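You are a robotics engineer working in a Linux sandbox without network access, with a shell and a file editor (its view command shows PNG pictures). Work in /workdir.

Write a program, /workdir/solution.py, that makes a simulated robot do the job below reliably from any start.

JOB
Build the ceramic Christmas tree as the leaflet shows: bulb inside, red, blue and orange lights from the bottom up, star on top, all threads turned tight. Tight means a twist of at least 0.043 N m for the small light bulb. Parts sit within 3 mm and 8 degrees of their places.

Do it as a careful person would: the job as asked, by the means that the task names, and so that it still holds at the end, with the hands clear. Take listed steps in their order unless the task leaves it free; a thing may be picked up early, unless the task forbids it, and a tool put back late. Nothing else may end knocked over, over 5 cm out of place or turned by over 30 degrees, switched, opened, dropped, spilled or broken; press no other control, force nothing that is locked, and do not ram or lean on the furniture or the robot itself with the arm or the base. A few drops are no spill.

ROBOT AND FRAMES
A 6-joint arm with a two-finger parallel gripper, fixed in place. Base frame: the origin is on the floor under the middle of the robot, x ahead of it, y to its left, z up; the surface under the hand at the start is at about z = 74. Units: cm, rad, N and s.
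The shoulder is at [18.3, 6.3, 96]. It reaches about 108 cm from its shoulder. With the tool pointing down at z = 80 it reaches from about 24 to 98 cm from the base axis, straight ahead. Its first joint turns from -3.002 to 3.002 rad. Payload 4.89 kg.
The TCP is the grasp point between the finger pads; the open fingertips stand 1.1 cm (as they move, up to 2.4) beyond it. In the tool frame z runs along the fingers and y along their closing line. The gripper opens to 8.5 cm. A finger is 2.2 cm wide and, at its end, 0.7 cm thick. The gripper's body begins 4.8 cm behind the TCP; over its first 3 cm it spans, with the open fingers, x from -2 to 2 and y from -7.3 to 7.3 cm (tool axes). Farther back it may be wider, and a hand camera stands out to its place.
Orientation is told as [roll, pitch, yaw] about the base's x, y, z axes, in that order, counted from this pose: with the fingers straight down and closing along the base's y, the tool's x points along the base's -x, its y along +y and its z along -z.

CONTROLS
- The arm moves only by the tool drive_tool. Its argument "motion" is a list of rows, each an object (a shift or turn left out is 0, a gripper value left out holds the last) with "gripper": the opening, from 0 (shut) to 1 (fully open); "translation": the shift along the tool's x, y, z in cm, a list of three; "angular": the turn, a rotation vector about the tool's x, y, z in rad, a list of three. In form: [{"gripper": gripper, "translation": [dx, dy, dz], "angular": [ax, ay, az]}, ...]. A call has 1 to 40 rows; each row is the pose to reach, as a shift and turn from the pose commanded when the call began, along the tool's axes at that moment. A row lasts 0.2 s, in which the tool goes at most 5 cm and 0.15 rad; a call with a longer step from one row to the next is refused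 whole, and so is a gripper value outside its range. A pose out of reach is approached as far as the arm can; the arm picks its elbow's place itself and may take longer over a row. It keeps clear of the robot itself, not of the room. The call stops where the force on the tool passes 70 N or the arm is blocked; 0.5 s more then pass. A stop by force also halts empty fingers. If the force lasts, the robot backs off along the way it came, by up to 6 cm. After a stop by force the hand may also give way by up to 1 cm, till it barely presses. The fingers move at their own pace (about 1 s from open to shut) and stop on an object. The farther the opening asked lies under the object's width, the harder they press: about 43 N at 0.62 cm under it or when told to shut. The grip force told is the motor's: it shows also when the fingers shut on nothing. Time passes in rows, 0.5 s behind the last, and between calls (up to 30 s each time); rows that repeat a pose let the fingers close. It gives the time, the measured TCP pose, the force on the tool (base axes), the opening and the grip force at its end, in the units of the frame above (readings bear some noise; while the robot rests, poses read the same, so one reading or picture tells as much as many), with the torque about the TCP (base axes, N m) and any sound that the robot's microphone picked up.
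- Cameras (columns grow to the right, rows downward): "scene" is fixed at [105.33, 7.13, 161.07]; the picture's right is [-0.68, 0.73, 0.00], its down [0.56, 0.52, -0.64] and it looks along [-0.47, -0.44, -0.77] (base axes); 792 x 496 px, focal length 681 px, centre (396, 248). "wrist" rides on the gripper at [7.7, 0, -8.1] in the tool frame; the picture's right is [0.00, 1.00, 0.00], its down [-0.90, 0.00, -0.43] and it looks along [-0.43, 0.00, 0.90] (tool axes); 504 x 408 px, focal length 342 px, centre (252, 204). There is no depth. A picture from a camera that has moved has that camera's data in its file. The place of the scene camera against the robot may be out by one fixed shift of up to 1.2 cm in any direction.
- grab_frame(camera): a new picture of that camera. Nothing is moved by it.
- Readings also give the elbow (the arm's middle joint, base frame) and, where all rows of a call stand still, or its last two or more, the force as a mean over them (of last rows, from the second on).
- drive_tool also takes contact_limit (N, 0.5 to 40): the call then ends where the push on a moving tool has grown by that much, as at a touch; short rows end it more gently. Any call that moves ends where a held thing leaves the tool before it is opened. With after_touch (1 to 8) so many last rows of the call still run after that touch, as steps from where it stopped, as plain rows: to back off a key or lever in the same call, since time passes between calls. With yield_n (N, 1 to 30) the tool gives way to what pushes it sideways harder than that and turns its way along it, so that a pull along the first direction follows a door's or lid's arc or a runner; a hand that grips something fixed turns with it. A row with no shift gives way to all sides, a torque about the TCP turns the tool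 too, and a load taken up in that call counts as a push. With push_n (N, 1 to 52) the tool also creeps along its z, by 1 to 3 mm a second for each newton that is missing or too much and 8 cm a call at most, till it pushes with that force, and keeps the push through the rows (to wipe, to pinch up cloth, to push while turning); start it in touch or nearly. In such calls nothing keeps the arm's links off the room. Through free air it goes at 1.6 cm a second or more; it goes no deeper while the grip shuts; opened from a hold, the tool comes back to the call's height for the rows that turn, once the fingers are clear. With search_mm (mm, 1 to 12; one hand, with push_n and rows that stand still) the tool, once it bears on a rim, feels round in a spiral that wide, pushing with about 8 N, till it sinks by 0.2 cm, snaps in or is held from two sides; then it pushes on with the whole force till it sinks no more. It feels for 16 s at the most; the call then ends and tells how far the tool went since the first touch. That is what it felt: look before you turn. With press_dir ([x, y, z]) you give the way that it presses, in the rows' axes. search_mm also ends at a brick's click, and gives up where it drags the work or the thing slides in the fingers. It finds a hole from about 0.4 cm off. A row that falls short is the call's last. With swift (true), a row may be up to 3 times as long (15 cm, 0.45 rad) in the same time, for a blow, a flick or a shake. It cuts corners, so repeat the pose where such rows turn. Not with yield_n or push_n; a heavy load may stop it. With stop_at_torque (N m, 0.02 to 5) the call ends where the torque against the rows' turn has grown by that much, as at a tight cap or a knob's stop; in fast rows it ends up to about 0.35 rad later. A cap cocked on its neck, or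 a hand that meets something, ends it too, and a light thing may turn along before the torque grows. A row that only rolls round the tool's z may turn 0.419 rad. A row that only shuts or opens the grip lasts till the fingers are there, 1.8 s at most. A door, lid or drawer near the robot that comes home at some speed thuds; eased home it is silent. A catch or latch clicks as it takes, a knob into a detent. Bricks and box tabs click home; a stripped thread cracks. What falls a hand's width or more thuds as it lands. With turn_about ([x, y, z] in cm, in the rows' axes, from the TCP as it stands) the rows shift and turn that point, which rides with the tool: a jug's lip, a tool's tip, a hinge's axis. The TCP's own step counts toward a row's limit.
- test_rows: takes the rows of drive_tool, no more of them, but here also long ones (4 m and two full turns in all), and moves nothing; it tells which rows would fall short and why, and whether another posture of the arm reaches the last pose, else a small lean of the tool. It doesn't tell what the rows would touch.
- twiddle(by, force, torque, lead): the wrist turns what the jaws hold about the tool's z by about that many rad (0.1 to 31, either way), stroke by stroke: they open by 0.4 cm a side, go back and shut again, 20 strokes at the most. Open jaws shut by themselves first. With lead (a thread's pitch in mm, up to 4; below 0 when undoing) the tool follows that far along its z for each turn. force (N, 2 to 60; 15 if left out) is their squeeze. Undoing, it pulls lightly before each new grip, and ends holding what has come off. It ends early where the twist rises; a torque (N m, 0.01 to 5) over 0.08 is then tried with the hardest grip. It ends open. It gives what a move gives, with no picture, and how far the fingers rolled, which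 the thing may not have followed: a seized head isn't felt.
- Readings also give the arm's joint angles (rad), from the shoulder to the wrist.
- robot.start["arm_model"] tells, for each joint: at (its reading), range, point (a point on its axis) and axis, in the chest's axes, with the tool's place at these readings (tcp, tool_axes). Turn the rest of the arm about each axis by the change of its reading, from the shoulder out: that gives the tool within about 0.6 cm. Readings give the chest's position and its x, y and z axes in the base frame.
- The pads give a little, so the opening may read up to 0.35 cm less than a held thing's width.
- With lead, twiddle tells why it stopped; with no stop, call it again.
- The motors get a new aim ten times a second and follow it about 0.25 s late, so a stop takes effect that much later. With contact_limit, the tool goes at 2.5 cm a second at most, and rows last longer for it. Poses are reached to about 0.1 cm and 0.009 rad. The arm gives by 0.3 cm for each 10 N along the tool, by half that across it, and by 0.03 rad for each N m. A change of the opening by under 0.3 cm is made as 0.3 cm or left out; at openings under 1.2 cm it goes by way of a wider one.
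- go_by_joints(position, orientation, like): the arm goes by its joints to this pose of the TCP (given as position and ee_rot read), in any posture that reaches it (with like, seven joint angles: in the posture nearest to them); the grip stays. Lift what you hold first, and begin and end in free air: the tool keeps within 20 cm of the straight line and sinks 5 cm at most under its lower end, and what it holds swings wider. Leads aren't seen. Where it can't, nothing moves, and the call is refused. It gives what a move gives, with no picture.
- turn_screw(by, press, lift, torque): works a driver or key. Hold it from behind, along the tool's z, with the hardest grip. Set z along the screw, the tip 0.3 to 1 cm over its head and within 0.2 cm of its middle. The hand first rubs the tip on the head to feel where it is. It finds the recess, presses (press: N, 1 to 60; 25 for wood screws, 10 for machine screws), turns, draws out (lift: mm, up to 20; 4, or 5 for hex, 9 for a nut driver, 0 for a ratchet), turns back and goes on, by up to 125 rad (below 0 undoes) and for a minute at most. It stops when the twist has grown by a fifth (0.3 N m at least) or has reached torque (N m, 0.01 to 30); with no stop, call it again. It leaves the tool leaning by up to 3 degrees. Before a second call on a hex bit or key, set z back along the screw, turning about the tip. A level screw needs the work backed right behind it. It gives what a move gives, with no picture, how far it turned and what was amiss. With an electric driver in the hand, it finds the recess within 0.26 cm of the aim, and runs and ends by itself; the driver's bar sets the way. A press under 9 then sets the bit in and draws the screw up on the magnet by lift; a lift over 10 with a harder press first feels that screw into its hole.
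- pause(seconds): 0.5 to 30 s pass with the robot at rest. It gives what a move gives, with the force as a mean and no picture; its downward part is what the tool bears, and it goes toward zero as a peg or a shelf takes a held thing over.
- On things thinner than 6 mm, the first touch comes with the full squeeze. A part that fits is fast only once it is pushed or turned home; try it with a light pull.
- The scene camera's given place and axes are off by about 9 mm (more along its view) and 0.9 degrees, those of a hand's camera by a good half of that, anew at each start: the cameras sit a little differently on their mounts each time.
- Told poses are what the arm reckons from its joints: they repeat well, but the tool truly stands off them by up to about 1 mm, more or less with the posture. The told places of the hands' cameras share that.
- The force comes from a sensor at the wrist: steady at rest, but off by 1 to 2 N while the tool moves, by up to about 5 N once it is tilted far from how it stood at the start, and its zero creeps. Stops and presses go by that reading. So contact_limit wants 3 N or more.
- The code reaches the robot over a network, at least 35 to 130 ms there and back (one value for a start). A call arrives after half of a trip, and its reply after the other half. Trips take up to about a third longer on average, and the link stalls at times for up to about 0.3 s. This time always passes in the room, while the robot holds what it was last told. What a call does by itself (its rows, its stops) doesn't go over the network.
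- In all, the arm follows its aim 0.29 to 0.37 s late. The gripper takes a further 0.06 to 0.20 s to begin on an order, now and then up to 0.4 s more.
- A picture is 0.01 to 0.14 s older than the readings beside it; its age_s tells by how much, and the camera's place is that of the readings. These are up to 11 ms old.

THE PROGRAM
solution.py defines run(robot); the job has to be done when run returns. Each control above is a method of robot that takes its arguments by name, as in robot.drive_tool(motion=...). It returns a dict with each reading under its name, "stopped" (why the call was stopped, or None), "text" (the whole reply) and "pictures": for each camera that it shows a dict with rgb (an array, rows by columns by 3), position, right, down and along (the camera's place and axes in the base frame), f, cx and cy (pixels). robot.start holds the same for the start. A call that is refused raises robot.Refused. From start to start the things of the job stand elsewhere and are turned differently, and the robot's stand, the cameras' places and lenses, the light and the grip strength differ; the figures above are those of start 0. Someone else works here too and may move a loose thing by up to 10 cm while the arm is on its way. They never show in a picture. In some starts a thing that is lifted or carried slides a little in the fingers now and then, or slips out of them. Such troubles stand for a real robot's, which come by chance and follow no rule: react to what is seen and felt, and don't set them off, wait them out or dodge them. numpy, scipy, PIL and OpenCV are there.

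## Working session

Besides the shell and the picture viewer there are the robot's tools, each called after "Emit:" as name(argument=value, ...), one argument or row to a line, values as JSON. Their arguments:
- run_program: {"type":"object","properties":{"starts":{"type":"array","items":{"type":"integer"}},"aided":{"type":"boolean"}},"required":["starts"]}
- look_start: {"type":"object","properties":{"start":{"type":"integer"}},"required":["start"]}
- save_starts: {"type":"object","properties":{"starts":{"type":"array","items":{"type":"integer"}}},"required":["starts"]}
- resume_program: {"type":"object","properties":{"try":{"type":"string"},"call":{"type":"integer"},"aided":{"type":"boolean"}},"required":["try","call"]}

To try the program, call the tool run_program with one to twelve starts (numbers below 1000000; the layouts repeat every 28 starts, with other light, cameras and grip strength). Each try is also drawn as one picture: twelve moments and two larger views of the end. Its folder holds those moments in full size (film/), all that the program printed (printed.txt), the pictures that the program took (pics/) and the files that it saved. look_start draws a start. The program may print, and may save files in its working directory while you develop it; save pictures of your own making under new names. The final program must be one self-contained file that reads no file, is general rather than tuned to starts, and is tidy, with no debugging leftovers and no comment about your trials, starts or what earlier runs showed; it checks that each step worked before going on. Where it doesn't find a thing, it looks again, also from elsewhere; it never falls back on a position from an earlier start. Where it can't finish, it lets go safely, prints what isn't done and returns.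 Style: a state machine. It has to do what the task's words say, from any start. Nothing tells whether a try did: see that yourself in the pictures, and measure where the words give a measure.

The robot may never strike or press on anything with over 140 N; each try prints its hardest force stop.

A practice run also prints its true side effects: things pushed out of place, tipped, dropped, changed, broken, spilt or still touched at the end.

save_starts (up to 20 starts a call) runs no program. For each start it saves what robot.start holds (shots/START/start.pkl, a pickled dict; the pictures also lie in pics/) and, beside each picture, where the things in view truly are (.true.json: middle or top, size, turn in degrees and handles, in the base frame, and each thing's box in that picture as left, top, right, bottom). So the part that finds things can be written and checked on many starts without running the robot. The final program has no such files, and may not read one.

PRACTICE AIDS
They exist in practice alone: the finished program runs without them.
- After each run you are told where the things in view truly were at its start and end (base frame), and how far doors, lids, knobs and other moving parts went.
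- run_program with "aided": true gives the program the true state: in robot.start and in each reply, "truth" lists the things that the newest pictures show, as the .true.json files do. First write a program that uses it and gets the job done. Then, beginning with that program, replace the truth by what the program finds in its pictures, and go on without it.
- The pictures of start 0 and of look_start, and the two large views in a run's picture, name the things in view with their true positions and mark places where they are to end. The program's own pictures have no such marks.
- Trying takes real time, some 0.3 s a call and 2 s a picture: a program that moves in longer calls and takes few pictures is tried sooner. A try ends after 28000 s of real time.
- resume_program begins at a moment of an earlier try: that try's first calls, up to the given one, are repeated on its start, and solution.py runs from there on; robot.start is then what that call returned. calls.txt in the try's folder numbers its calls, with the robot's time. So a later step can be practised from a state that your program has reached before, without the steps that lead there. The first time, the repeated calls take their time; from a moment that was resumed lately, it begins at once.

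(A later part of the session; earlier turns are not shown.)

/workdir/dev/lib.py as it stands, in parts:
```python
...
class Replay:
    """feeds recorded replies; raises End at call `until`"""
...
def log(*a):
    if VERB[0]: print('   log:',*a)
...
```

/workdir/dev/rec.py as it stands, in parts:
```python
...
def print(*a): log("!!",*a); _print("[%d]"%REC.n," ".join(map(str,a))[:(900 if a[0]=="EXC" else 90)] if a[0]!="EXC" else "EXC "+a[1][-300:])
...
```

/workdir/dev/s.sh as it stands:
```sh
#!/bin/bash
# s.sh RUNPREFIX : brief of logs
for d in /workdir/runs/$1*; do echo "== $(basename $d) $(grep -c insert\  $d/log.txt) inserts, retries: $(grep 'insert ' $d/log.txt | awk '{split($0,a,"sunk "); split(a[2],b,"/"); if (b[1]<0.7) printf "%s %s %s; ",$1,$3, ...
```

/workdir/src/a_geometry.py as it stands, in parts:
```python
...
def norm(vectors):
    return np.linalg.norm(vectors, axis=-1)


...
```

Emit:
run_program(
  starts=[0,8,4,17,23,25,18,10],
  aided=true,
)

```text
start 0: the program ran to its end; ended at 1425 s after 639 calls; force stops 0; side effects: none; picture: runs/019_start0/film.png
truly, at the start (base frame, cm): ceramic tree foot middle [69.6, -47.3, 76.8], turned -9.0 degrees; ceramic tree middle [96.2, -47.3, 83.9], turned -98.0 degrees; red peg light middle [56.9, -44.7, 75.9], turned 164.0 degrees; red peg light middle [36.2, -28.6, 75.9], turned -101.0 degrees; red peg light middle [60.5, -36.3, 75.9], turned -114.0 degrees; red peg light middle [30.1, -35.2, 75.9], turned 123.0 degrees; blue peg light middle [22.7, -54.2, 75.9], turned -46.0 degrees; blue peg light middle [30.3, -41.9, 74.6], turned 94.0 degrees; blue peg light middle [73.4, -34.0, 75.9], turned -81.0 degrees; blue peg light middle [55.7, -38.1, 75.9], turned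 -120.0 degrees; orange peg light middle [57.8, -55.0, 75.9], turned -64.0 degrees; orange peg light middle [29.0, -54.2, 75.9], turned -81.0 degrees; orange peg light middle [59.8, -66.5, 75.9], turned 69.0 degrees; orange peg light middle [47.8, -64.8, 75.9], turned 112.0 degrees; tree star middle [50.9, -56.9, 78.1], turned 167.0 degrees; small light bulb middle [35.6, -66.9, 75.1], turned -138.0 degrees
truly, at the end (base frame, cm): ceramic tree foot middle [70.2, -42.6, 76.8], turned -6.0 degrees; ceramic tree middle [70.3, -42.7, 87.5], turned -106.0 degrees; red peg light middle [72.5, -34.7, 81.9], turned 80.0 degrees; red peg light middle [78.3, -44.9, 81.9], turned 125.0 degrees; red peg light middle [62.3, -40.5, 81.9], turned -85.0 degrees; red peg light middle [68.0, -50.7, 81.9], turned -72.0 degrees; blue peg light middle [64.1, -43.5, 86.9], turned 52.0 degrees; blue peg light middle [71.1, -49.0, 86.9], turned -127.0 degrees; blue peg light middle [76.5, -41.9, 86.9], turned -98.0 degrees; blue peg light middle [69.5, -36.5, 86.9], turned -158.0 degrees; orange peg light middle [72.5, -46.6, 91.5], turned 135.0 degrees; orange peg light middle [74.1, -40.5, 91.5], turned -154.0 degrees; orange peg light middle [66.4, -44.8, 91.5], turned 156.0 degrees; orange peg light middle [68.1, -38.8, 91.5], turned 119.0 degrees; tree star middle [70.3, -42.6, 99.6], turned 164.0 degrees; star holder middle [50.9, -56.9, 75.0], turned 167.0 degrees
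[84] move_foot: the arm stopped: stopped in row 8: the held thing left the tool; the commanded 
[435] fit_light: the blue light is not where it was
[639] The tree is built.
cpu 102 calls 639

start 8: the program ran to its end; ended at 1156 s after 521 calls; force stops 0; side effects: none; picture: runs/019_start8/film.png
truly, at the start (base frame, cm): ceramic tree foot middle [70.3, -49.0, 76.8], turned 173.0 degrees; ceramic tree middle [99.6, -48.1, 83.9], turned 38.0 degrees; red peg light middle [53.3, -47.0, 75.9], turned -169.0 degrees; red peg light middle [56.8, -62.4, 75.9], turned -75.0 degrees; red peg light middle [67.3, -64.5, 75.9], turned 27.0 degrees; red peg light middle [34.0, -52.4, 74.6], turned -2.0 degrees; blue peg light middle [77.2, -32.3, 75.9], turned 64.0 degrees; blue peg light middle [47.8, -31.4, 74.6], turned 16.0 degrees; blue peg light middle [55.8, -52.1, 75.9], turned 88.0 degrees; blue peg light middle [78.8, -38.2, 75.9], turned -34.0 degrees; orange peg light middle [63.4, -34.3, 75.9], turned -157.0 degrees; orange peg light middle [53.5, -28.8, 75.9], turned -140.0 degrees; orange peg light middle [68.9, -33.3, 75.9], turned -178.0 degrees; orange peg light middle [61.3, -27.5, 75.9], turned -123.0 degrees; tree star middle [47.2, -61.8, 78.1], turned -178.0 degrees; small light bulb middle [35.6, -30.2, 75.1], turned 130.0 degrees
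truly, at the end (base frame, cm): ceramic tree foot middle [70.8, -43.4, 76.8], turned 170.0 degrees; ceramic tree middle [70.8, -43.6, 87.5], turned -14.0 degrees; red peg light middle [72.8, -35.6, 81.9], turned 143.0 degrees; red peg light middle [68.7, -51.7, 81.9], turned 57.0 degrees; red peg light middle [62.6, -41.5, 81.9], turned 69.0 degrees; red peg light middle [78.8, -45.7, 81.9], turned 155.0 degrees; blue peg light middle [64.5, -44.5, 86.9], turned 151.0 degrees; blue peg light middle [77.0, -42.7, 86.9], turned 82.0 degrees; blue peg light middle [69.9, -37.3, 86.9], turned 61.0 degrees; blue peg light middle [71.6, -49.9, 86.9], turned 85.0 degrees; orange peg light middle [74.5, -41.3, 91.5], turned 99.0 degrees; orange peg light middle [68.4, -39.8, 91.5], turned -155.0 degrees; orange peg light middle [73.0, -47.4, 91.5], turned -35.0 degrees; orange peg light middle [66.9, -45.9, 91.5], turned -59.0 degrees; tree star middle [70.7, -43.5, 99.6], turned 167.0 degrees; tree leaflet middle [78.5, -79.8, 87.3], turned 174.0 degrees
[521] The tree is built.
cpu 98 calls 521

start 4: the program ran to its end; ended at 1183 s after 531 calls; force stops 0; side effects: none; picture: runs/019_start4/film.png
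truly, at the start (base frame, cm): ceramic tree foot middle [67.8, -63.8, 76.8], turned 87.0 degrees; ceramic tree middle [94.1, -59.1, 83.9], turned 29.0 degrees; red peg light middle [45.7, -39.4, 75.9], turned 71.0 degrees; red peg light middle [48.9, -73.1, 75.9], turned -25.0 degrees; red peg light middle [53.9, -38.9, 75.9], turned -9.0 degrees; red peg light middle [51.9, -64.8, 75.9], turned -162.0 degrees; blue peg light middle [28.4, -78.4, 75.9], turned 12.0 degrees; blue peg light middle [35.3, -87.4, 75.9], turned 70.0 degrees; blue peg light middle [45.4, -70.5, 75.9], turned 138.0 degrees; blue peg light middle [56.5, -72.8, 75.9], turned 86.0 degrees; orange peg light middle [61.2, -50.9, 75.9], turned 68.0 degrees; orange peg light middle [69.7, -46.2, 75.9], turned -1.0 degrees; orange peg light middle [57.5, -37.2, 75.9], turned 77.0 degrees; orange peg light middle [30.7, -62.8, 75.9], turned 10.0 degrees; tree star middle [39.9, -67.8, 78.1], turned 180.0 degrees; small light bulb middle [52.5, -49.5, 75.1], turned -100.0 degrees
truly, at the end (base frame, cm): ceramic tree foot middle [55.3, -60.9, 76.8], turned 80.0 degrees; ceramic tree middle [55.3, -61.1, 87.5], turned -30.0 degrees; red peg light middle [48.0, -56.9, 81.9], turned 98.0 degrees; red peg light middle [51.2, -68.3, 81.9], turned 36.0 degrees; red peg light middle [59.4, -53.9, 81.9], turned -72.0 degrees; red peg light middle [62.6, -65.2, 81.9], turned 48.0 degrees; blue peg light middle [49.0, -60.3, 86.9], turned 97.0 degrees; blue peg light middle [61.6, -61.9, 86.9], turned -26.0 degrees; blue peg light middle [54.5, -67.3, 86.9], turned 112.0 degrees; orange peg light middle [59.5, -59.9, 91.5], turned -6.0 degrees; orange peg light middle [56.5, -65.3, 91.5], turned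 143.0 degrees; orange peg light middle [51.0, -62.2, 91.5], turned 138.0 degrees; orange peg light middle [54.2, -56.8, 91.5], turned 26.0 degrees; tree star middle [55.3, -61.0, 99.6], turned 150.0 degrees; tree leaflet middle [60.4, -87.7, 87.3], turned -175.0 degrees; star holder middle [39.9, -67.8, 75.0], turned 179.0 degrees
[71] move_foot: the foot is not where it was
[239] fit_light: no free way for the arm
[531] The tree is built.
cpu 102 calls 531

start 17: the program ran to its end; ended at 1242 s after 552 calls; force stops 0; side effects: none; picture: runs/019_start17/film.png
truly, at the start (base frame, cm): ceramic tree foot middle [80.5, -58.3, 76.8], turned 86.0 degrees; ceramic tree middle [103.4, -42.7, 83.9], turned -44.0 degrees; red peg light middle [61.7, -37.1, 75.9], turned 177.0 degrees; red peg light middle [65.4, -49.8, 75.9], turned 72.0 degrees; red peg light middle [74.7, -42.9, 75.9], turned -41.0 degrees; red peg light middle [75.8, -38.2, 75.9], turned -14.0 degrees; blue peg light middle [35.7, -51.3, 75.9], turned -61.0 degrees; blue peg light middle [33.4, -40.0, 75.9], turned 169.0 degrees; blue peg light middle [71.4, -46.7, 75.9], turned 166.0 degrees; blue peg light middle [61.5, -32.8, 75.9], turned -54.0 degrees; orange peg light middle [28.1, -30.7, 75.9], turned -112.0 degrees; orange peg light middle [68.5, -53.3, 75.9], turned 5.0 degrees; orange peg light middle [52.2, -68.4, 75.9], turned 67.0 degrees; orange peg light middle [71.4, -36.0, 75.9], turned 151.0 degrees; tree star middle [59.1, -59.0, 78.1], turned -162.0 degrees; small light bulb middle [38.4, -29.1, 75.1], turned 55.0 degrees
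truly, at the end (base frame, cm): ceramic tree foot middle [74.1, -34.9, 76.8], turned 29.0 degrees; ceramic tree middle [74.1, -34.9, 87.5], turned -15.0 degrees; red peg light middle [72.0, -43.0, 81.9], turned -74.0 degrees; red peg light middle [76.3, -26.9, 81.9], turned 12.0 degrees; red peg light middle [66.1, -32.8, 81.9], turned 61.0 degrees; red peg light middle [82.2, -37.0, 81.9], turned -135.0 degrees; blue peg light middle [80.3, -34.1, 86.9], turned 139.0 degrees; blue peg light middle [73.3, -28.6, 86.9], turned 154.0 degrees; blue peg light middle [67.8, -35.7, 86.9], turned 140.0 degrees; orange peg light middle [77.9, -32.7, 91.5], turned -149.0 degrees; orange peg light middle [71.9, -31.1, 91.5], turned -10.0 degrees; orange peg light middle [70.3, -37.2, 91.5], turned 164.0 degrees; orange peg light middle [76.4, -38.8, 91.5], turned -44.0 degrees; tree star middle [74.1, -34.9, 99.6], turned 165.0 degrees
[183] place_tree: the hand does not get at the tree
[552] The tree is built.
cpu 100 calls 552

start 23: the program ran to its end; ended at 1119 s after 506 calls; force stops 0; side effects: none; picture: runs/019_start23/film.png
truly, at the start (base frame, cm): ceramic tree foot middle [71.4, -52.9, 76.8], turned 165.0 degrees; ceramic tree middle [95.1, -50.9, 83.9], turned -159.0 degrees; red peg light middle [29.7, -51.6, 75.9], turned -77.0 degrees; red peg light middle [47.6, -79.1, 75.9], turned 33.0 degrees; red peg light middle [61.1, -37.4, 75.9], turned -133.0 degrees; red peg light middle [35.4, -31.8, 75.9], turned -13.0 degrees; blue peg light middle [75.9, -41.5, 75.9], turned 118.0 degrees; blue peg light middle [34.2, -52.4, 75.9], turned 177.0 degrees; blue peg light middle [56.3, -76.7, 75.9], turned 39.0 degrees;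 blue peg light middle [64.0, -68.2, 75.9], turned -127.0 degrees; orange peg light middle [31.8, -39.4, 75.9], turned 170.0 degrees; orange peg light middle [82.2, -68.3, 75.9], turned -179.0 degrees; orange peg light middle [69.9, -36.9, 75.9], turned 116.0 degrees; orange peg light middle [49.8, -58.0, 75.9], turned 92.0 degrees; tree star middle [51.0, -64.7, 78.1], turned -174.0 degrees; small light bulb middle [70.2, -69.5, 75.1], turned 13.0 degrees
truly, at the end (base frame, cm): ceramic tree foot middle [68.8, -43.8, 76.8], turned 152.0 degrees; ceramic tree middle [68.8, -43.8, 87.5], turned 166.0 degrees; red peg light middle [66.8, -51.9, 81.9], turned 77.0 degrees; red peg light middle [70.9, -35.8, 81.9], turned -3.0 degrees; red peg light middle [76.9, -45.9, 81.9], turned 85.0 degrees; red peg light middle [60.7, -41.8, 81.9], turned 56.0 degrees; blue peg light middle [69.7, -50.1, 86.9], turned 172.0 degrees; blue peg light middle [75.1, -42.9, 86.9], turned 83.0 degrees; blue peg light middle [67.9, -37.6, 86.9], turned 24.0 degrees; blue peg light middle [62.5, -44.7, 86.9], turned -64.0 degrees; orange peg light middle [65.0, -46.1, 91.5], turned -80.0 degrees; orange peg light middle [66.5, -40.0, 91.5], turned 143.0 degrees; orange peg light middle [71.1, -47.6, 91.5], turned -86.0 degrees; orange peg light middle [72.6, -41.6, 91.5], turned 33.0 degrees; tree star middle [68.8, -43.8, 99.6], turned 166.0 degrees
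[506] The tree is built.
cpu 103 calls 506

start 25: the program ran to its end; ended at 1118 s after 500 calls; force stops 0; side effects: none; picture: runs/019_start25/film.png
truly, at the start (base frame, cm): ceramic tree foot middle [58.7, -14.4, 76.8], turned 3.0 degrees; ceramic tree middle [57.8, 13.7, 83.9], turned 112.0 degrees; red peg light middle [57.8, -25.3, 75.9], turned -76.0 degrees; red peg light middle [61.0, -29.2, 75.9], turned 4.0 degrees; red peg light middle [54.9, -32.0, 75.9], turned 179.0 degrees; red peg light middle [47.3, -15.3, 75.9], turned 158.0 degrees; blue peg light middle [38.1, -49.4, 75.9], turned 6.0 degrees; blue peg light middle [39.7, -18.8, 75.9], turned -113.0 degrees; blue peg light middle [69.6, -28.6, 75.9], turned 136.0 degrees; blue peg light middle [75.3, -19.0, 75.9], turned -81.0 degrees; orange peg light middle [75.5, -29.4, 75.9], turned 24.0 degrees; orange peg light middle [36.9, -35.9, 75.9], turned -135.0 degrees; orange peg light middle [52.2, -56.4, 75.9], turned -86.0 degrees; orange peg light middle [68.9, -32.9, 75.9], turned 175.0 degrees; tree star middle [67.0, -39.8, 78.1], turned -95.0 degrees; small light bulb middle [77.0, -47.8, 75.1], turned 65.0 degrees
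truly, at the end (base frame, cm): ceramic tree foot middle [58.6, -14.3, 76.8], turned -8.0 degrees; ceramic tree middle [58.7, -14.3, 87.5], turned 75.0 degrees; red peg light middle [66.8, -16.4, 81.9], turned 140.0 degrees; red peg light middle [60.9, -6.2, 81.9], turned -101.0 degrees; red peg light middle [50.6, -12.2, 81.9], turned -150.0 degrees; red peg light middle [56.6, -22.3, 81.9], turned -66.0 degrees; blue peg light middle [65.0, -13.4, 86.9], turned -98.0 degrees; blue peg light middle [52.5, -15.1, 86.9], turned 7.0 degrees; blue peg light middle [59.6, -20.6, 86.9], turned -116.0 degrees; blue peg light middle [57.9, -8.0, 86.9], turned -51.0 degrees; orange peg light middle [61.0, -18.0, 91.5], turned 177.0 degrees; orange peg light middle [62.6, -12.0, 91.5], turned 142.0 degrees; orange peg light middle [56.5, -10.5, 91.5], turned -90.0 degrees; orange peg light middle [54.9, -16.5, 91.5], turned -110.0 degrees; tree star middle [58.8, -14.3, 99.6], turned -14.0 degrees; tree leaflet middle [90.5, -14.6, 87.3], turned -86.0 degrees
[208] fit_light: no free way for the arm
[500] The tree is built.
cpu 112 calls 500

start 18: the program ran to its end; ended at 345 s after 173 calls; force stops 0; side effects: none; picture: runs/019_start18/film.png
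truly, at the start (base frame, cm): ceramic tree foot middle [70.5, -51.7, 76.8], turned 177.0 degrees; ceramic tree middle [92.6, -53.9, 83.9], turned 88.0 degrees; red peg light middle [38.0, -68.6, 75.9], turned 71.0 degrees; red peg light middle [61.6, -38.3, 75.9], turned -25.0 degrees; red peg light middle [50.3, -69.3, 75.9], turned 109.0 degrees; red peg light middle [69.1, -61.8, 75.9], turned -155.0 degrees; blue peg light middle [39.9, -76.9, 75.9], turned 156.0 degrees; blue peg light middle [60.9, -34.5, 75.9], turned 102.0 degrees; blue peg light middle [71.3, -71.4, 75.9], turned 56.0 degrees; blue peg light middle [55.8, -35.6, 75.9], turned -96.0 degrees; orange peg light middle [41.7, -70.6, 75.9], turned 154.0 degrees; orange peg light middle [60.4, -65.6, 75.9], turned 172.0 degrees; orange peg light middle [58.7, -43.9, 75.9], turned 55.0 degrees; orange peg light middle [50.3, -32.4, 75.9], turned 111.0 degrees; tree star middle [45.0, -63.1, 78.1], turned 171.0 degrees; small light bulb middle [26.7, -48.9, 75.1], turned -83.0 degrees
truly, at the end (base frame, cm): ceramic tree foot middle [64.3, -51.1, 76.8], turned 177.0 degrees; ceramic tree middle [92.6, -53.9, 83.9], turned 88.0 degrees; red peg light middle [38.0, -68.6, 75.9], turned 71.0 degrees; red peg light middle [50.3, -69.3, 75.9], turned 109.0 degrees; red peg light middle [69.1, -61.8, 75.9], turned -155.0 degrees; blue peg light middle [39.9, -76.9, 75.9], turned 156.0 degrees; blue peg light middle [60.9, -34.5, 75.9], turned 102.0 degrees; blue peg light middle [55.8, -35.6, 75.9], turned -96.0 degrees; orange peg light middle [41.7, -70.6, 75.9], turned 154.0 degrees; orange peg light middle [34.8, -43.5, 76.7], turned 10.0 degrees; orange peg light middle [50.3, -32.4, 75.9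], turned 111.0 degrees; tree star middle [45.0, -63.1, 78.1], turned 171.0 degrees; small light bulb middle [26.7, -48.9, 75.1], turned -83.0 degrees; peg light holder middle [41.5, -48.5, 75.0], turned -180.0 degrees; bulb holder middle [36.5, -63.0, 75.0], turned 180.0 degrees; star holder middle [45.0, -63.1, 75.0], turned 171.0 degrees
[96] insert_bulb: the hand does not get at the bulb
[136] insert_bulb: the hand does not get at the bulb
[172] insert_bulb: the hand does not get at the bulb
[173] Not done: bulb screwed tight, tree on its foot, red light (place 1), red light (place 2), 
cpu 46 calls 173

start 10: the program ran to its end; ended at 405 s after 196 calls; force stops 0; side effects: none; picture: runs/019_start10/film.png
truly, at the start (base frame, cm): ceramic tree foot middle [64.4, -59.1, 76.8], turned -86.0 degrees; ceramic tree middle [88.1, -56.3, 83.9], turned -3.0 degrees; red peg light middle [20.4, -38.3, 75.9], turned -147.0 degrees; red peg light middle [19.1, -57.3, 75.9], turned -27.0 degrees; red peg light middle [25.4, -78.6, 75.9], turned 34.0 degrees; red peg light middle [53.2, -52.6, 75.9], turned 122.0 degrees; blue peg light middle [42.1, -54.3, 76.7], turned 127.0 degrees; blue peg light middle [41.5, -90.4, 75.9], turned -140.0 degrees; blue peg light middle [15.2, -51.5, 75.9], turned -134.0 degrees; blue peg light middle [49.5, -53.8, 75.9], turned 17.0 degrees; orange peg light middle [17.2, -63.1, 75.9], turned -100.0 degrees; orange peg light middle [59.4, -45.4, 75.9], turned 93.0 degrees; orange peg light middle [20.9, -62.1, 75.9], turned -39.0 degrees; orange peg light middle [51.9, -45.8, 75.9], turned -96.0 degrees; tree star middle [38.9, -68.6, 78.1], turned -155.0 degrees; small light bulb middle [29.3,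 -84.4, 75.1], turned 80.0 degrees
truly, at the end (base frame, cm): ceramic tree foot middle [64.8, -51.0, 76.8], turned -86.0 degrees; ceramic tree middle [88.1, -56.3, 83.9], turned -3.0 degrees; red peg light middle [20.4, -38.3, 75.9], turned -147.0 degrees; red peg light middle [19.1, -57.3, 75.9], turned -27.0 degrees; red peg light middle [25.4, -78.6, 75.9], turned 34.0 degrees; red peg light middle [53.2, -52.6, 75.9], turned 122.0 degrees; blue peg light middle [42.1, -54.3, 76.7], turned 127.0 degrees; blue peg light middle [41.5, -90.4, 75.9], turned -140.0 degrees; blue peg light middle [15.2, -51.5, 75.9], turned -134.0 degrees; blue peg light middle [49.5, -53.8, 75.9], turned 17.0 degrees; orange peg light middle [17.2, -63.1, 75.9], turned -100.0 degrees; orange peg light middle [30.3, -47.1, 76.7], turned 70.0 degrees; orange peg light middle [20.9, -62.1, 75.9], turned -39.0 degrees; orange peg light middle [51.9, -45.8, 75.9], turned -96.0 degrees; tree star middle [38.9, -68.6, 78.1], turned -155.0 degrees; small light bulb middle [9.9, -53.6, 75.1], turned 125.0 degrees
[101] insert_bulb: no place to look from
[153] insert_bulb: no place to look from
[195] insert_bulb: the bulb is not where it was
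[196] Not done: bulb screwed tight, tree on its foot, red light (place 1), red light (place 2), 
cpu 47 calls 196
```

```bash
cd /workdir/dev; ./s.sh 019 | grep -v "!!"; python tr.py 019
```

```text
== 019_start0 25 inserts, retries: [69] blue 0.05; [364] blue -0.27; [372] blue -0.29; [379] blue -0.23; [386] blue -0.26; [393] blue -0.29; [400] blue -0.29; [427] blue 0.36; 
[51] site [ 70.25 -42.5   73.98] foot [ 69.54 -47.22  73.96]
[214] tree on foot [ 0.14 -0.05  3.51] tilt 0.003
== 019_start10 1 inserts, retries: 
[47] site [ 64.75 -51.    73.98] foot [ 64.31 -59.1   73.98]
== 019_start17 18 inserts, retries: 
[51] site [ 74.25 -35.    74.06] foot [ 80.48 -58.29  74.1 ]
[247] tree on foot [ 0.05 -0.02  3.56] tilt 0.001
== 019_start18 1 inserts, retries: 
[47] site [ 64.25 -51.    73.98] foot [ 70.56 -51.74  74.  ]
== 019_start23 18 inserts, retries: 
[53] site [ 68.75 -44.    74.01] foot [ 71.34 -52.96  74.02]
[206] tree on foot [ 0.05 -0.11  3.58] tilt 0.001
== 019_start25 17 inserts, retries: 
[50] site [ 58.7  -14.41  74.02] foot [ 58.7  -14.41  74.02]
[169] tree on foot [0.12 0.06 3.54] tilt 0.001
== 019_start4 16 inserts, retries: 
[49] site [ 55.25 -61.    74.01] foot [ 67.67 -63.81  74.06]
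[200] tree on foot [-0.02 -0.2   3.54] tilt 0.002
== 019_start8 19 inserts, retries: [263] red 0.67; [377] blue 0.67; 
[51] site [ 70.75 -43.5   73.97] foot [ 70.18 -49.12  73.97]
[184] tree on foot [-0.03 -0.15  3.59] tilt 0.003
== 019_start0
   [64] slide blue peg light [0.06 0.05 0.24] world [ 0.06 -0.03 -0.24] tilt 0 op 1.24
   [156] slide small light bulb [-0.22 -0.04 -0.04] world [ 0.05 -0.11  0.19] tilt 0 op 2.19
== 019_start10
== 019_start17
== 019_start18
== 019_start23
   [459] slide orange peg light [-0.04 -0.22 -0.03] world [0.22 0.05 0.04] tilt 3 op 1.29
== 019_start25
== 019_start4
   [69] new ceramic tree foot [ 64.1 -59.1  76.8] tilt 0
== 019_start8
   [241] slide red peg light [-0.03 -0.22  0.02] world [ 0.22 -0.03 -0.01] tilt 0 op 1.23
   [280] slide red peg light [ 0.14 -0.26 -0.02] world [0.22 0.19 0.  ] tilt 1 op 1.29
   [476] slide orange peg light [-0.08 -0.22 -0.01] world [0.22 0.1  0.03] tilt 1 op 1.29
```

```bash
cd /workdir
grep -vE "STATE (decide|recover|survey)" runs/019_start10/log.txt | cut -c1-150; sed -n '/^\[35[0-9]\]/,/^\[43[5-9]\]/p' runs/019_start0/log.txt | grep -v STATE | cut -c1-120 | head -22; cd dev; cat > tv.py <<'EOF'
from lib import *
r=Replay(sys.argv[1]); nm=sys.argv[2]; last=None
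for n in range(int(sys.argv[3]),int(sys.argv[4])):
    name,kw,rep=r.log[n]; p=rep.get('position',last); last=p
    T=[t for t in rep.get('truth',[]) if nm in t['name'] and 'holder' not in t['name']]
    t=min(T,key=lambda t:norm(np.array(t['centre'])-p)) if T and p is not None else None
    if name!='grab_frame': print(n,p,rep.get('opening'),rep.get('grip_force'),rep.get('contact_force'),t and (t['centre'],t['tilt']),(rep.get('stopped') or '')[:50],rep.get('sounds',''))
EOF
python tv.py 019_start0 foot 76 87; python tv.py 019_start0 blue 350 366;  python tv.py 019_start10 bulb 88 100
```

```text
[47] site [ 64.75 -51.    73.98] foot [ 64.31 -59.1   73.98]
[47] STATE make_room
[61] held orange light [-0.04 -0.03 -0.  ] share 0.86
[63] insert orange light lean 0.4 miss [0. 0.] sunk 1.19/1.12 now [-0.08 -0.07] tilt 0.00 F [1.1 0.4 0.4]
[66] STATE move_foot
[76] set_down foot [-0.04  0.01  0.03] tilt 0.00 F [-0.4  0.2 -7.4]
[85] STATE insert_bulb
[99] set_down bulb [ 0.04 -0.03 -0.01] tilt 1.57 F [0.3 1.2 0.7]
[101] STATE insert_bulb
[101] !! insert_bulb: no place to look from
[136] STATE insert_bulb
[151] set_down bulb [-0.01 -0.    0.01] tilt 1.57 F [0.7 1.6 1.4]
[153] STATE insert_bulb
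[153] !! insert_bulb: no place to look from
[191] STATE insert_bulb
[195] !! insert_bulb: the bulb is not where it was
[196] !! Not done: bulb screwed tight, tree on its foot, red light (place 1), red light (place 2), red light (place 3), red light (place 4), blue ligh
76 [39.21, -38.21, 82.43] 2.24 0.1 [-0.7, 0.6, -2.2] ([69.6, -47.3, 76.8], 0)  
78 [69.56, -47.21, 86.26] 2.24 0.0 [-0.2, -0.1, 0.2] ([69.6, -47.3, 76.8], 0)  
79 [69.58, -47.19, 86.25] 3.43 0.0 [-0.6, -0.2, -0.1] ([69.6, -47.3, 76.8], 0)  
81 [69.54, -47.31, 84.86] 3.43 0.2 [-0.3, -0.1, 0.2] ([69.6, -47.3, 76.8], 0)  
82 [69.58, -47.31, 80.78] 3.43 0.1 [-1.0, 0.1, 0.9] ([69.6, -47.3, 76.8], 0)  
83 [69.62, -47.28, 80.78] 2.48 42.7 [1.2, 1.3, 0.9] ([69.6, -47.3, 76.8], 0)  
84 [69.62, -47.31, 86.25] 0.0 15.3 [-0.5, -0.8, 0.0] ([69.5, -47.3, 76.8], 0) stopped in row 8: the held thing left the tool; th 
85 [69.62, -47.31, 86.25] 2.4 0.1 [-0.2, -0.7, 0.2] ([69.5, -47.3, 76.8], 0)  
86 [69.5, -47.32, 108.91] 2.4 0.0 [-0.3, 0.0, -0.7] ([69.5, -47.3, 76.8], 0)  
350 [39.64, -38.62, 83.13] 2.31 0.0 [-1.2, -0.4, -0.7] ([39.3, -38.6, 76.7], 0)  
351 [39.64, -38.46, 83.13] 2.31 0.1 [-0.9, -0.3, -0.8] ([39.3, -38.6, 76.7], 0)  
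352 [39.55, -38.52, 83.13] 2.31 0.1 [-0.8, -0.5, -0.4] ([39.3, -38.6, 76.7], 0)  
353 [39.65, -38.61, 83.25] 2.31 0.0 [-1.0, -0.7, -0.8] ([39.3, -38.6, 76.7], 0)  
354 [39.64, -38.53, 83.18] 2.31 0.1 [-0.5, -0.7, -1.0] ([39.3, -38.6, 76.7], 0)  
355 [39.65, -38.53, 79.02] 2.31 0.2 [-0.8, -0.8, -0.9] ([39.3, -38.6, 76.7], 0)  
356 [39.65, -38.53, 79.02] 1.28 26.0 [-0.8, -0.5, -1.2] ([39.2, -38.6, 76.8], 3)  
357 [39.41, -38.45, 80.31] 1.28 25.1 [-0.3, -0.5, -1.3] ([39.0, -38.5, 78.0], 2)  
358 [39.58, -38.52, 84.59] 1.28 25.3 [-0.6, -0.9, -1.7] ([39.2, -38.5, 82.3], 2)  
359 [77.26, -41.4, 92.38] 1.24 25.5 [0.5, -1.1, -0.7] ([76.5, -41.6, 90.1], 9)  
361 [77.16, -41.71, 90.69] 1.24 25.7 [-0.5, -0.9, -0.4] ([76.4, -41.9, 88.5], 9)  
362 [77.17, -41.69, 90.34] 1.24 25.5 [0.0, -0.7, 0.1] ([76.4, -41.9, 88.1], 9) stopped in row 6: the force on the tool changed by 
363 [77.17, -41.69, 90.55] 1.24 25.9 [-0.6, -0.6, -1.0] ([76.4, -41.9, 88.3], 9)  
364 [77.17, -41.68, 90.35] 1.24 25.3 [0.1, -1.2, 0.1] ([76.4, -41.9, 88.1], 9) stopped in row 5: the force on the tool changed by 
365 [77.15, -41.71, 92.27] 1.24 25.3 [-0.4, -0.8, -0.8] ([76.4, -41.9, 90.1], 9)  
88 [27.74, -85.67, 83.35] 8.52 0.0 [-0.7, -1.2, -0.3] ([29.3, -84.4, 75.1], 90)  
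90 [27.75, -85.67, 83.37] 3.2 0.0 [-0.4, -1.1, 0.0] ([29.3, -84.4, 75.1], 90)  
91 [29.17, -84.85, 82.21] 3.2 0.2 [0.6, 0.2, 0.1] ([29.3, -84.4, 75.1], 90)  
93 [29.09, -84.89, 80.9] 3.2 0.2 [0.6, 1.2, 0.5] ([29.3, -84.4, 75.1], 90)  
94 [29.16, -84.88, 76.78] 3.2 0.1 [0.4, 0.1, 0.2] ([29.3, -84.4, 75.1], 90)  
95 [29.15, -84.89, 76.7] 2.2 17.1 [0.7, 0.0, 0.3] ([29.3, -84.4, 75.1], 90)  
96 [29.16, -84.86, 82.28] 2.2 17.8 [0.1, 1.3, -1.0] ([29.3, -84.4, 80.7], 90)  
97 [10.89, -55.25, 81.67] 2.2 17.4 [0.5, 0.2, -0.3] ([11.1, -54.8, 80.0], 90)  
98 [10.9, -55.3, 77.63] 2.2 17.2 [0.7, 0.9, 0.0] ([11.1, -54.9, 76.0], 90)  
99 [10.88, -55.31, 76.7] 2.2 17.0 [0.3, 1.2, 0.7] ([11.1, -54.9, 75.1], 90) stopped in row 9: the force on the tool changed by 
```

```bash
cd /workdir; ls; wc -l src/*.py; ls dev runs | head -100
```

```text
dev
pics
runs
shots
solution.py
src
start0
tmp
   147 src/a_geometry.py
   163 src/b_parts.py
   382 src/c_vision.py
   282 src/d_arm.py
   190 src/e_find.py
   320 src/f_world.py
   244 src/g_plan.py
   186 src/h_skills.py
   286 src/i_builder.py
  2200 total
dev:
base.py
build.py
ed.py
h1.py
h2.py
h3.py
lib.py
m1.py
m2.py
m3.py
m4.py
m5.py
m6.py
mont.py
p1.py
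p2.py
rec.py
s.sh
summ.py
t1.py
t2.py
t3.py
t4.py
t5.py
t6.py
tile.py
tr.py
tv.py
v.py
x_back.py
x_probe.py
x_sweep.py

runs:
002_start1
004_start5
005_start12
006_start12
007_start12
008_start12
009_start12
010_start0
010_start8
011_start10
011_start17
011_start18
011_start2
011_start21
011_start23
011_start25
011_start4
012_start2
013_start12
014_start2
015_start12
015_start2
016_start12
016_start2
017_start12
018_start12
018_start2
018_start5
019_start0
019_start10
019_start17
019_start18
019_start23
019_start25
019_start4
019_start8
```

```bash
cd /workdir; cat src/i_builder.py
```

```text
# ---------------------------------------------------------------------------------------------
# The job
# ---------------------------------------------------------------------------------------------

class Builder:
    """The state machine. Each state is a method that returns the next state."""

    MOST_SETBACKS = 30
    MOST_SETBACKS_IN_A_ROW = 3
    MOST_STEPS = 200

    def __init__(self, robot):
        self.arm = Arm(robot)
        self.world = World(self.arm.pose)
        self.scout = Scout(self.arm, self.world)
        self.planner = Planner(self.world)
        self.hand = Hand(self.arm, self.world)
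        self.site = None

    def run(self):
        state, setbacks = self.survey, []
        for _ in range(self.MOST_STEPS):
            try:
                log('STATE', state.__name__)
                state = state()
            except (Setback, self.arm.robot.Refused) as trouble:
                print(f"{state.__name__}: {trouble}")
                setbacks.append(len(self.undone()))
                if (len(setbacks) >= self.MOST_SETBACKS
                        or setbacks.count(setbacks[-1]) >= self.MOST_SETBACKS_IN_A_ROW):
                    break
                state = self.recover
            if state is None:
                print("The tree is built.")
                return
        self.give_up()

    def undone(self):
        world = self.world
        steps = ["bulb screwed tight"] * (not world.bulb_tight)
        steps += ["tree on its foot"] * (not world.tree_on_foot)
        return steps + [f"{seat(Pose(), place).kind.name} (place {place + 1})"
                        for place in range(TOP + 1) if place not in world.fitted]

    def loose(self, kind):
        for thing in self.world.loose:
            if thing.kind is kind:
                return thing
        raise Setback(f"the {kind.name} is not to be seen")

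    # -- States ---------------------------------------------------------------------------------

    def survey(self):
        self.scout.survey()
        return self.decide

    def decide(self):
        """Go on with the first step of the leaflet that is not done."""
        world = self.world
        if not world.tree_on_foot:
            if self.site is None:
                self.site = self.planner.choose_site()
                log('site', self.site, 'foot', world.foot.pose.p)
            if self.planner.in_the_way(self.site):
                return self.make_room
            if apart(world.foot.pose.p, self.site) > 1.5:
                return self.move_foot
            if world.bulb is None:
                return self.insert_bulb
            return self.place_tree if world.bulb_tight else self.tighten_bulb
        if len(world.fitted - {TOP}) < len(SOCKETS):
            return self.fit_light
        return self.check if TOP in world.fitted else self.fit_star

    def make_room(self):
        """Stand a light that the tree would hit in the board."""
        lights = self.planner.in_the_way(self.site)
        self.park(max(lights, key=lambda light: self.room_round(light)))
        return self.decide

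    def move_foot(self):
        """Bring the foot to where the hand gets at all sides of the tree."""
        world, foot = self.world, self.world.foot
        around = world.obstacles([foot, world.bulb])
        places = [upright(self.site, foot.pose.yaw + spin) for spin in SPINS]
        found = best_hold(holds_for(foot), lambda hold: way_to_pick(foot, hold, around),
                          lambda hold: best_way(places, hold, hold.pose, around, 5.0))
        if found is None:
            self.site = None
            raise Setback("the foot cannot be carried")
        self.hand.pick(foot, found[0])
        world.foot = self.hand.set_down(places)
        world.foot.pose = upright((*world.foot.pose.p[:2], world.table))
        self.scout.inspect_foot()
        return self.decide

    def insert_bulb(self):
        world, bulb = self.world, self.loose(BULB)
        self.scout.inspect(bulb)
        hole = Hole(world.foot.pose @ (SOCKET_HEIGHT * UP), colour="dark")
        around = world.obstacles([bulb])
        found = best_hold(holds_for(bulb), lambda hold: way_to_pick(bulb, hold, around),
                          lambda hold: way_to_hole(hole, hold, hold.pose, around))
        if found is None:
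            self.lay_better(bulb)
            return self.decide
        self.hand.pick(bulb, found[0])
        world.bulb = self.hand.insert(hole)
        self.scout.inspect_foot()
        if world.bulb is None:
            raise Setback("the bulb has not stayed in its socket")
        return self.decide

    def tighten_bulb(self):
        world = self.world
        self.hand.screw_in(world.bulb)
        world.bulb_tight = True
        self.scout.inspect_foot()
        return self.decide

    def place_tree(self):
        world, tree = self.world, self.world.tree
        yaws = [yaw for _, yaw in self.planner.tree_yaws(world.foot.pose.p)] or [0.0]
        self.scout.inspect_tree()
        around, bare = world.obstacles([tree]), world.obstacles([tree, world.foot, world.bulb])
        collar = collar_of(world.foot.pose)
        found = best_hold(holds_for(tree), lambda hold: way_to_pick(tree, hold, around),
                          lambda hold: way_to_hole(collar, hold, hold.pose, bare))
        if found is None:
            raise Setback("the hand does not get at the tree")
        self.hand.pick(tree, found[0])
        for yaw in yaws:
            collar.yaws = yaw + np.arange(4) * np.pi / 2
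            if way_to_hole(collar, found[0], self.arm.load.pose, bare):
                break
        world.tree = self.hand.insert(collar)
        self.scout.inspect_tree()
        log('tree on foot', world.tree.pose.p - world.foot.pose.p, 'tilt %.3f' % world.tree.pose.tilt)
        return self.decide

    def fit_light(self):
        world = self.world
        colour = next(colour for place, (colour, _) in enumerate(SOCKETS)
                      if place not in world.fitted)
        light, hold, place = self.planner.next_light(colour)
        if hold is None:
            self.park(light)
            return self.decide
        self.scout.inspect(light)
        self.hand.pick(light, hold)
        self.hand.insert(hole_of(world.tree.pose, place))
        self.confirm(place)
        return self.decide

    def fit_star(self):
        world, star = self.world, self.loose(STAR)
        self.scout.inspect_tree()
        if len(world.fitted) < len(SOCKETS):
            raise Setback("a light is missing from the tree")
        self.scout.inspect(star)
        hole, around = hole_of(world.tree.pose, TOP), world.obstacles([star])
        found = best_hold(holds_for(star), lambda hold: way_to_pick(star, hold, around),
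                          lambda hold: way_to_hole(hole, hold, hold.pose, around))
        if found is None:
            raise Setback("the hand does not get at the star")
        self.hand.pick(star, found[0])
        self.hand.insert(hole)
        self.confirm(TOP)
        return self.decide

    def check(self):
        """Look the finished tree over, and take the hand away."""
        self.scout.inspect_tree()
        if self.undone():
            raise Setback("a part is missing from the tree")
        self.scout.rise()
        return None

    def recover(self):
        """Free the hand, then look at everything anew."""
        self.put_away()
        return self.survey

    def give_up(self):
        for step in (self.put_away, self.scout.rise):
            try:
                step()
            except (Setback, self.arm.robot.Refused) as trouble:
                print(f"give_up: {trouble}")
        print("Not done: " + (", ".join(self.undone()) or "the last check") + ".")

    # -- Steps that several states share --------------------------------------------------------

    def room_round(self, thing):
        return min(apart(thing.spot, other.spot) for other in self.world.loose + [self.world.foot]
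                   if other is not thing)

    def confirm(self, place):
        """See that the part just let go of has stayed in its place."""
        self.world.fitted.add(place)
        if not shows_colour(seat(self.world.tree.pose, place), [self.arm.picture()]):
            raise Setback("a part has not stayed on the tree")

    def board_hole_for(self, hold, held, obstacles):
        """The (way, hole) of the board's best free hole, or (None, None)."""
        tall = [thing.pose.p for thing in (self.world.foot, self.world.tree) if thing is not None]
        holes = sorted(self.planner.free_board_holes(), key=lambda hole: -min(
            [apart(hole.mouth, thing.spot) for thing in self.world.loose]
            + [0.3 * apart(hole.mouth, spot) for spot in tall + [self.site] if spot is not None]))
        for hole in holes:
            way = way_to_hole(hole, hold, held, obstacles)
            if way is not None:
                return way, hole
        return None, None

    def park(self, light):
        """Stand a light in a hole of the board, from where it is easy to take."""
        self.scout.inspect(light)
        around = self.world.obstacles([light])
        found = best_hold(holds_for(light), lambda hold: way_to_pick(light, hold, around),
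                          lambda hold: self.board_hole_for(hold, hold.pose, around)[0])
        if found is None and light.lies:
            return self.lay_better(light)
        if found is None:
            raise Setback(f"the hand does not get at a {light.kind.name}")
        self.hand.pick(light, found[0])
        self.stand_in_board()

    def stand_in_board(self):
        world = self.world
        hole = self.board_hole_for(self.hand.hold, self.arm.load.pose, world.obstacles())[1]
        if hole is None:
            raise Setback("the hand does not get at the board")
        light = self.hand.insert(hole)
        light.pose = upright(hole.mouth - light.kind.stem * UP)
        world.loose.append(light)
        if not shows_colour(light, [self.arm.picture()]):
            raise Setback(f"the {light.kind.name} has not stayed in the board")

    def lay_better(self, thing):
        """Lay a lying part down again where, and so turned that, it can be stood up."""
        world = self.world
        around = world.obstacles([thing])
        holds = [Hold(thing.kind, lean, True) for lean in LEANS["lying"] + LEANS["turn over"]]
        ways = [(way_to_pick(thing, hold, around), hold) for hold in holds if thing.lies]
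        ways = [(way.worth - 0.2 * abs(hold.lean - np.pi / 2), hold) for way, hold in ways if way]
        if not ways:
            raise Setback(f"the hand does not get at the {thing.kind.name}")
        self.hand.pick(thing, max(ways, key=lambda way: way[0])[1])
        self.lay_down()

    def lay_down(self):
        """Put the part down on a free spot, the way up that it had."""
        world, kind, before = self.world, self.arm.load.kind, self.hand.taken_from
        spots = world.free_spots(11.0 if kind.weight else 5.0)
        if self.site is not None:
            spots = spots[apart(spots, self.site) > (21.0 if kind is TREE else 15.0)]
        costs = np.abs(apart(spots, ARM_BASE) - 55.0) + 0.3 * apart(spots, before.p)
        for spot in spots[np.argsort(costs)][:60:3]:
            outward = bearing(spot - ARM_BASE)
            turns = [outward + side - bearing(before.axis) for side in (-1.0, -0.5, 0.0, 0.5, 1.0)]
            middle = before @ (kind.spot * UP)
            places = [before.turned(rotation(turn * UP), middle).shifted((spot - middle) * [1, 1, 0])
                      for turn in (SPINS if kind.weight else turns)]
            if best_way(places, self.hand.hold, self.arm.load.pose, world.obstacles(), 5.0):
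                world.loose.append(self.hand.set_down(places))
                return
        raise Setback(f"there is no free spot for the {kind.name}")

    def put_away(self):
        """Leave the hand empty and open, with what it held put down safely."""
        arm, hand = self.arm, self.hand
        if hand.still_holds():
            kind = arm.load.kind
            if kind in LIGHTS.values():
                self.stand_in_board()
            else:
                hand.set_down([hand.taken_from])
        else:
            arm.load = None
            if arm.opening < 2.0:
                arm.grip(2.4)


def run(robot):
    Builder(robot).run()
```

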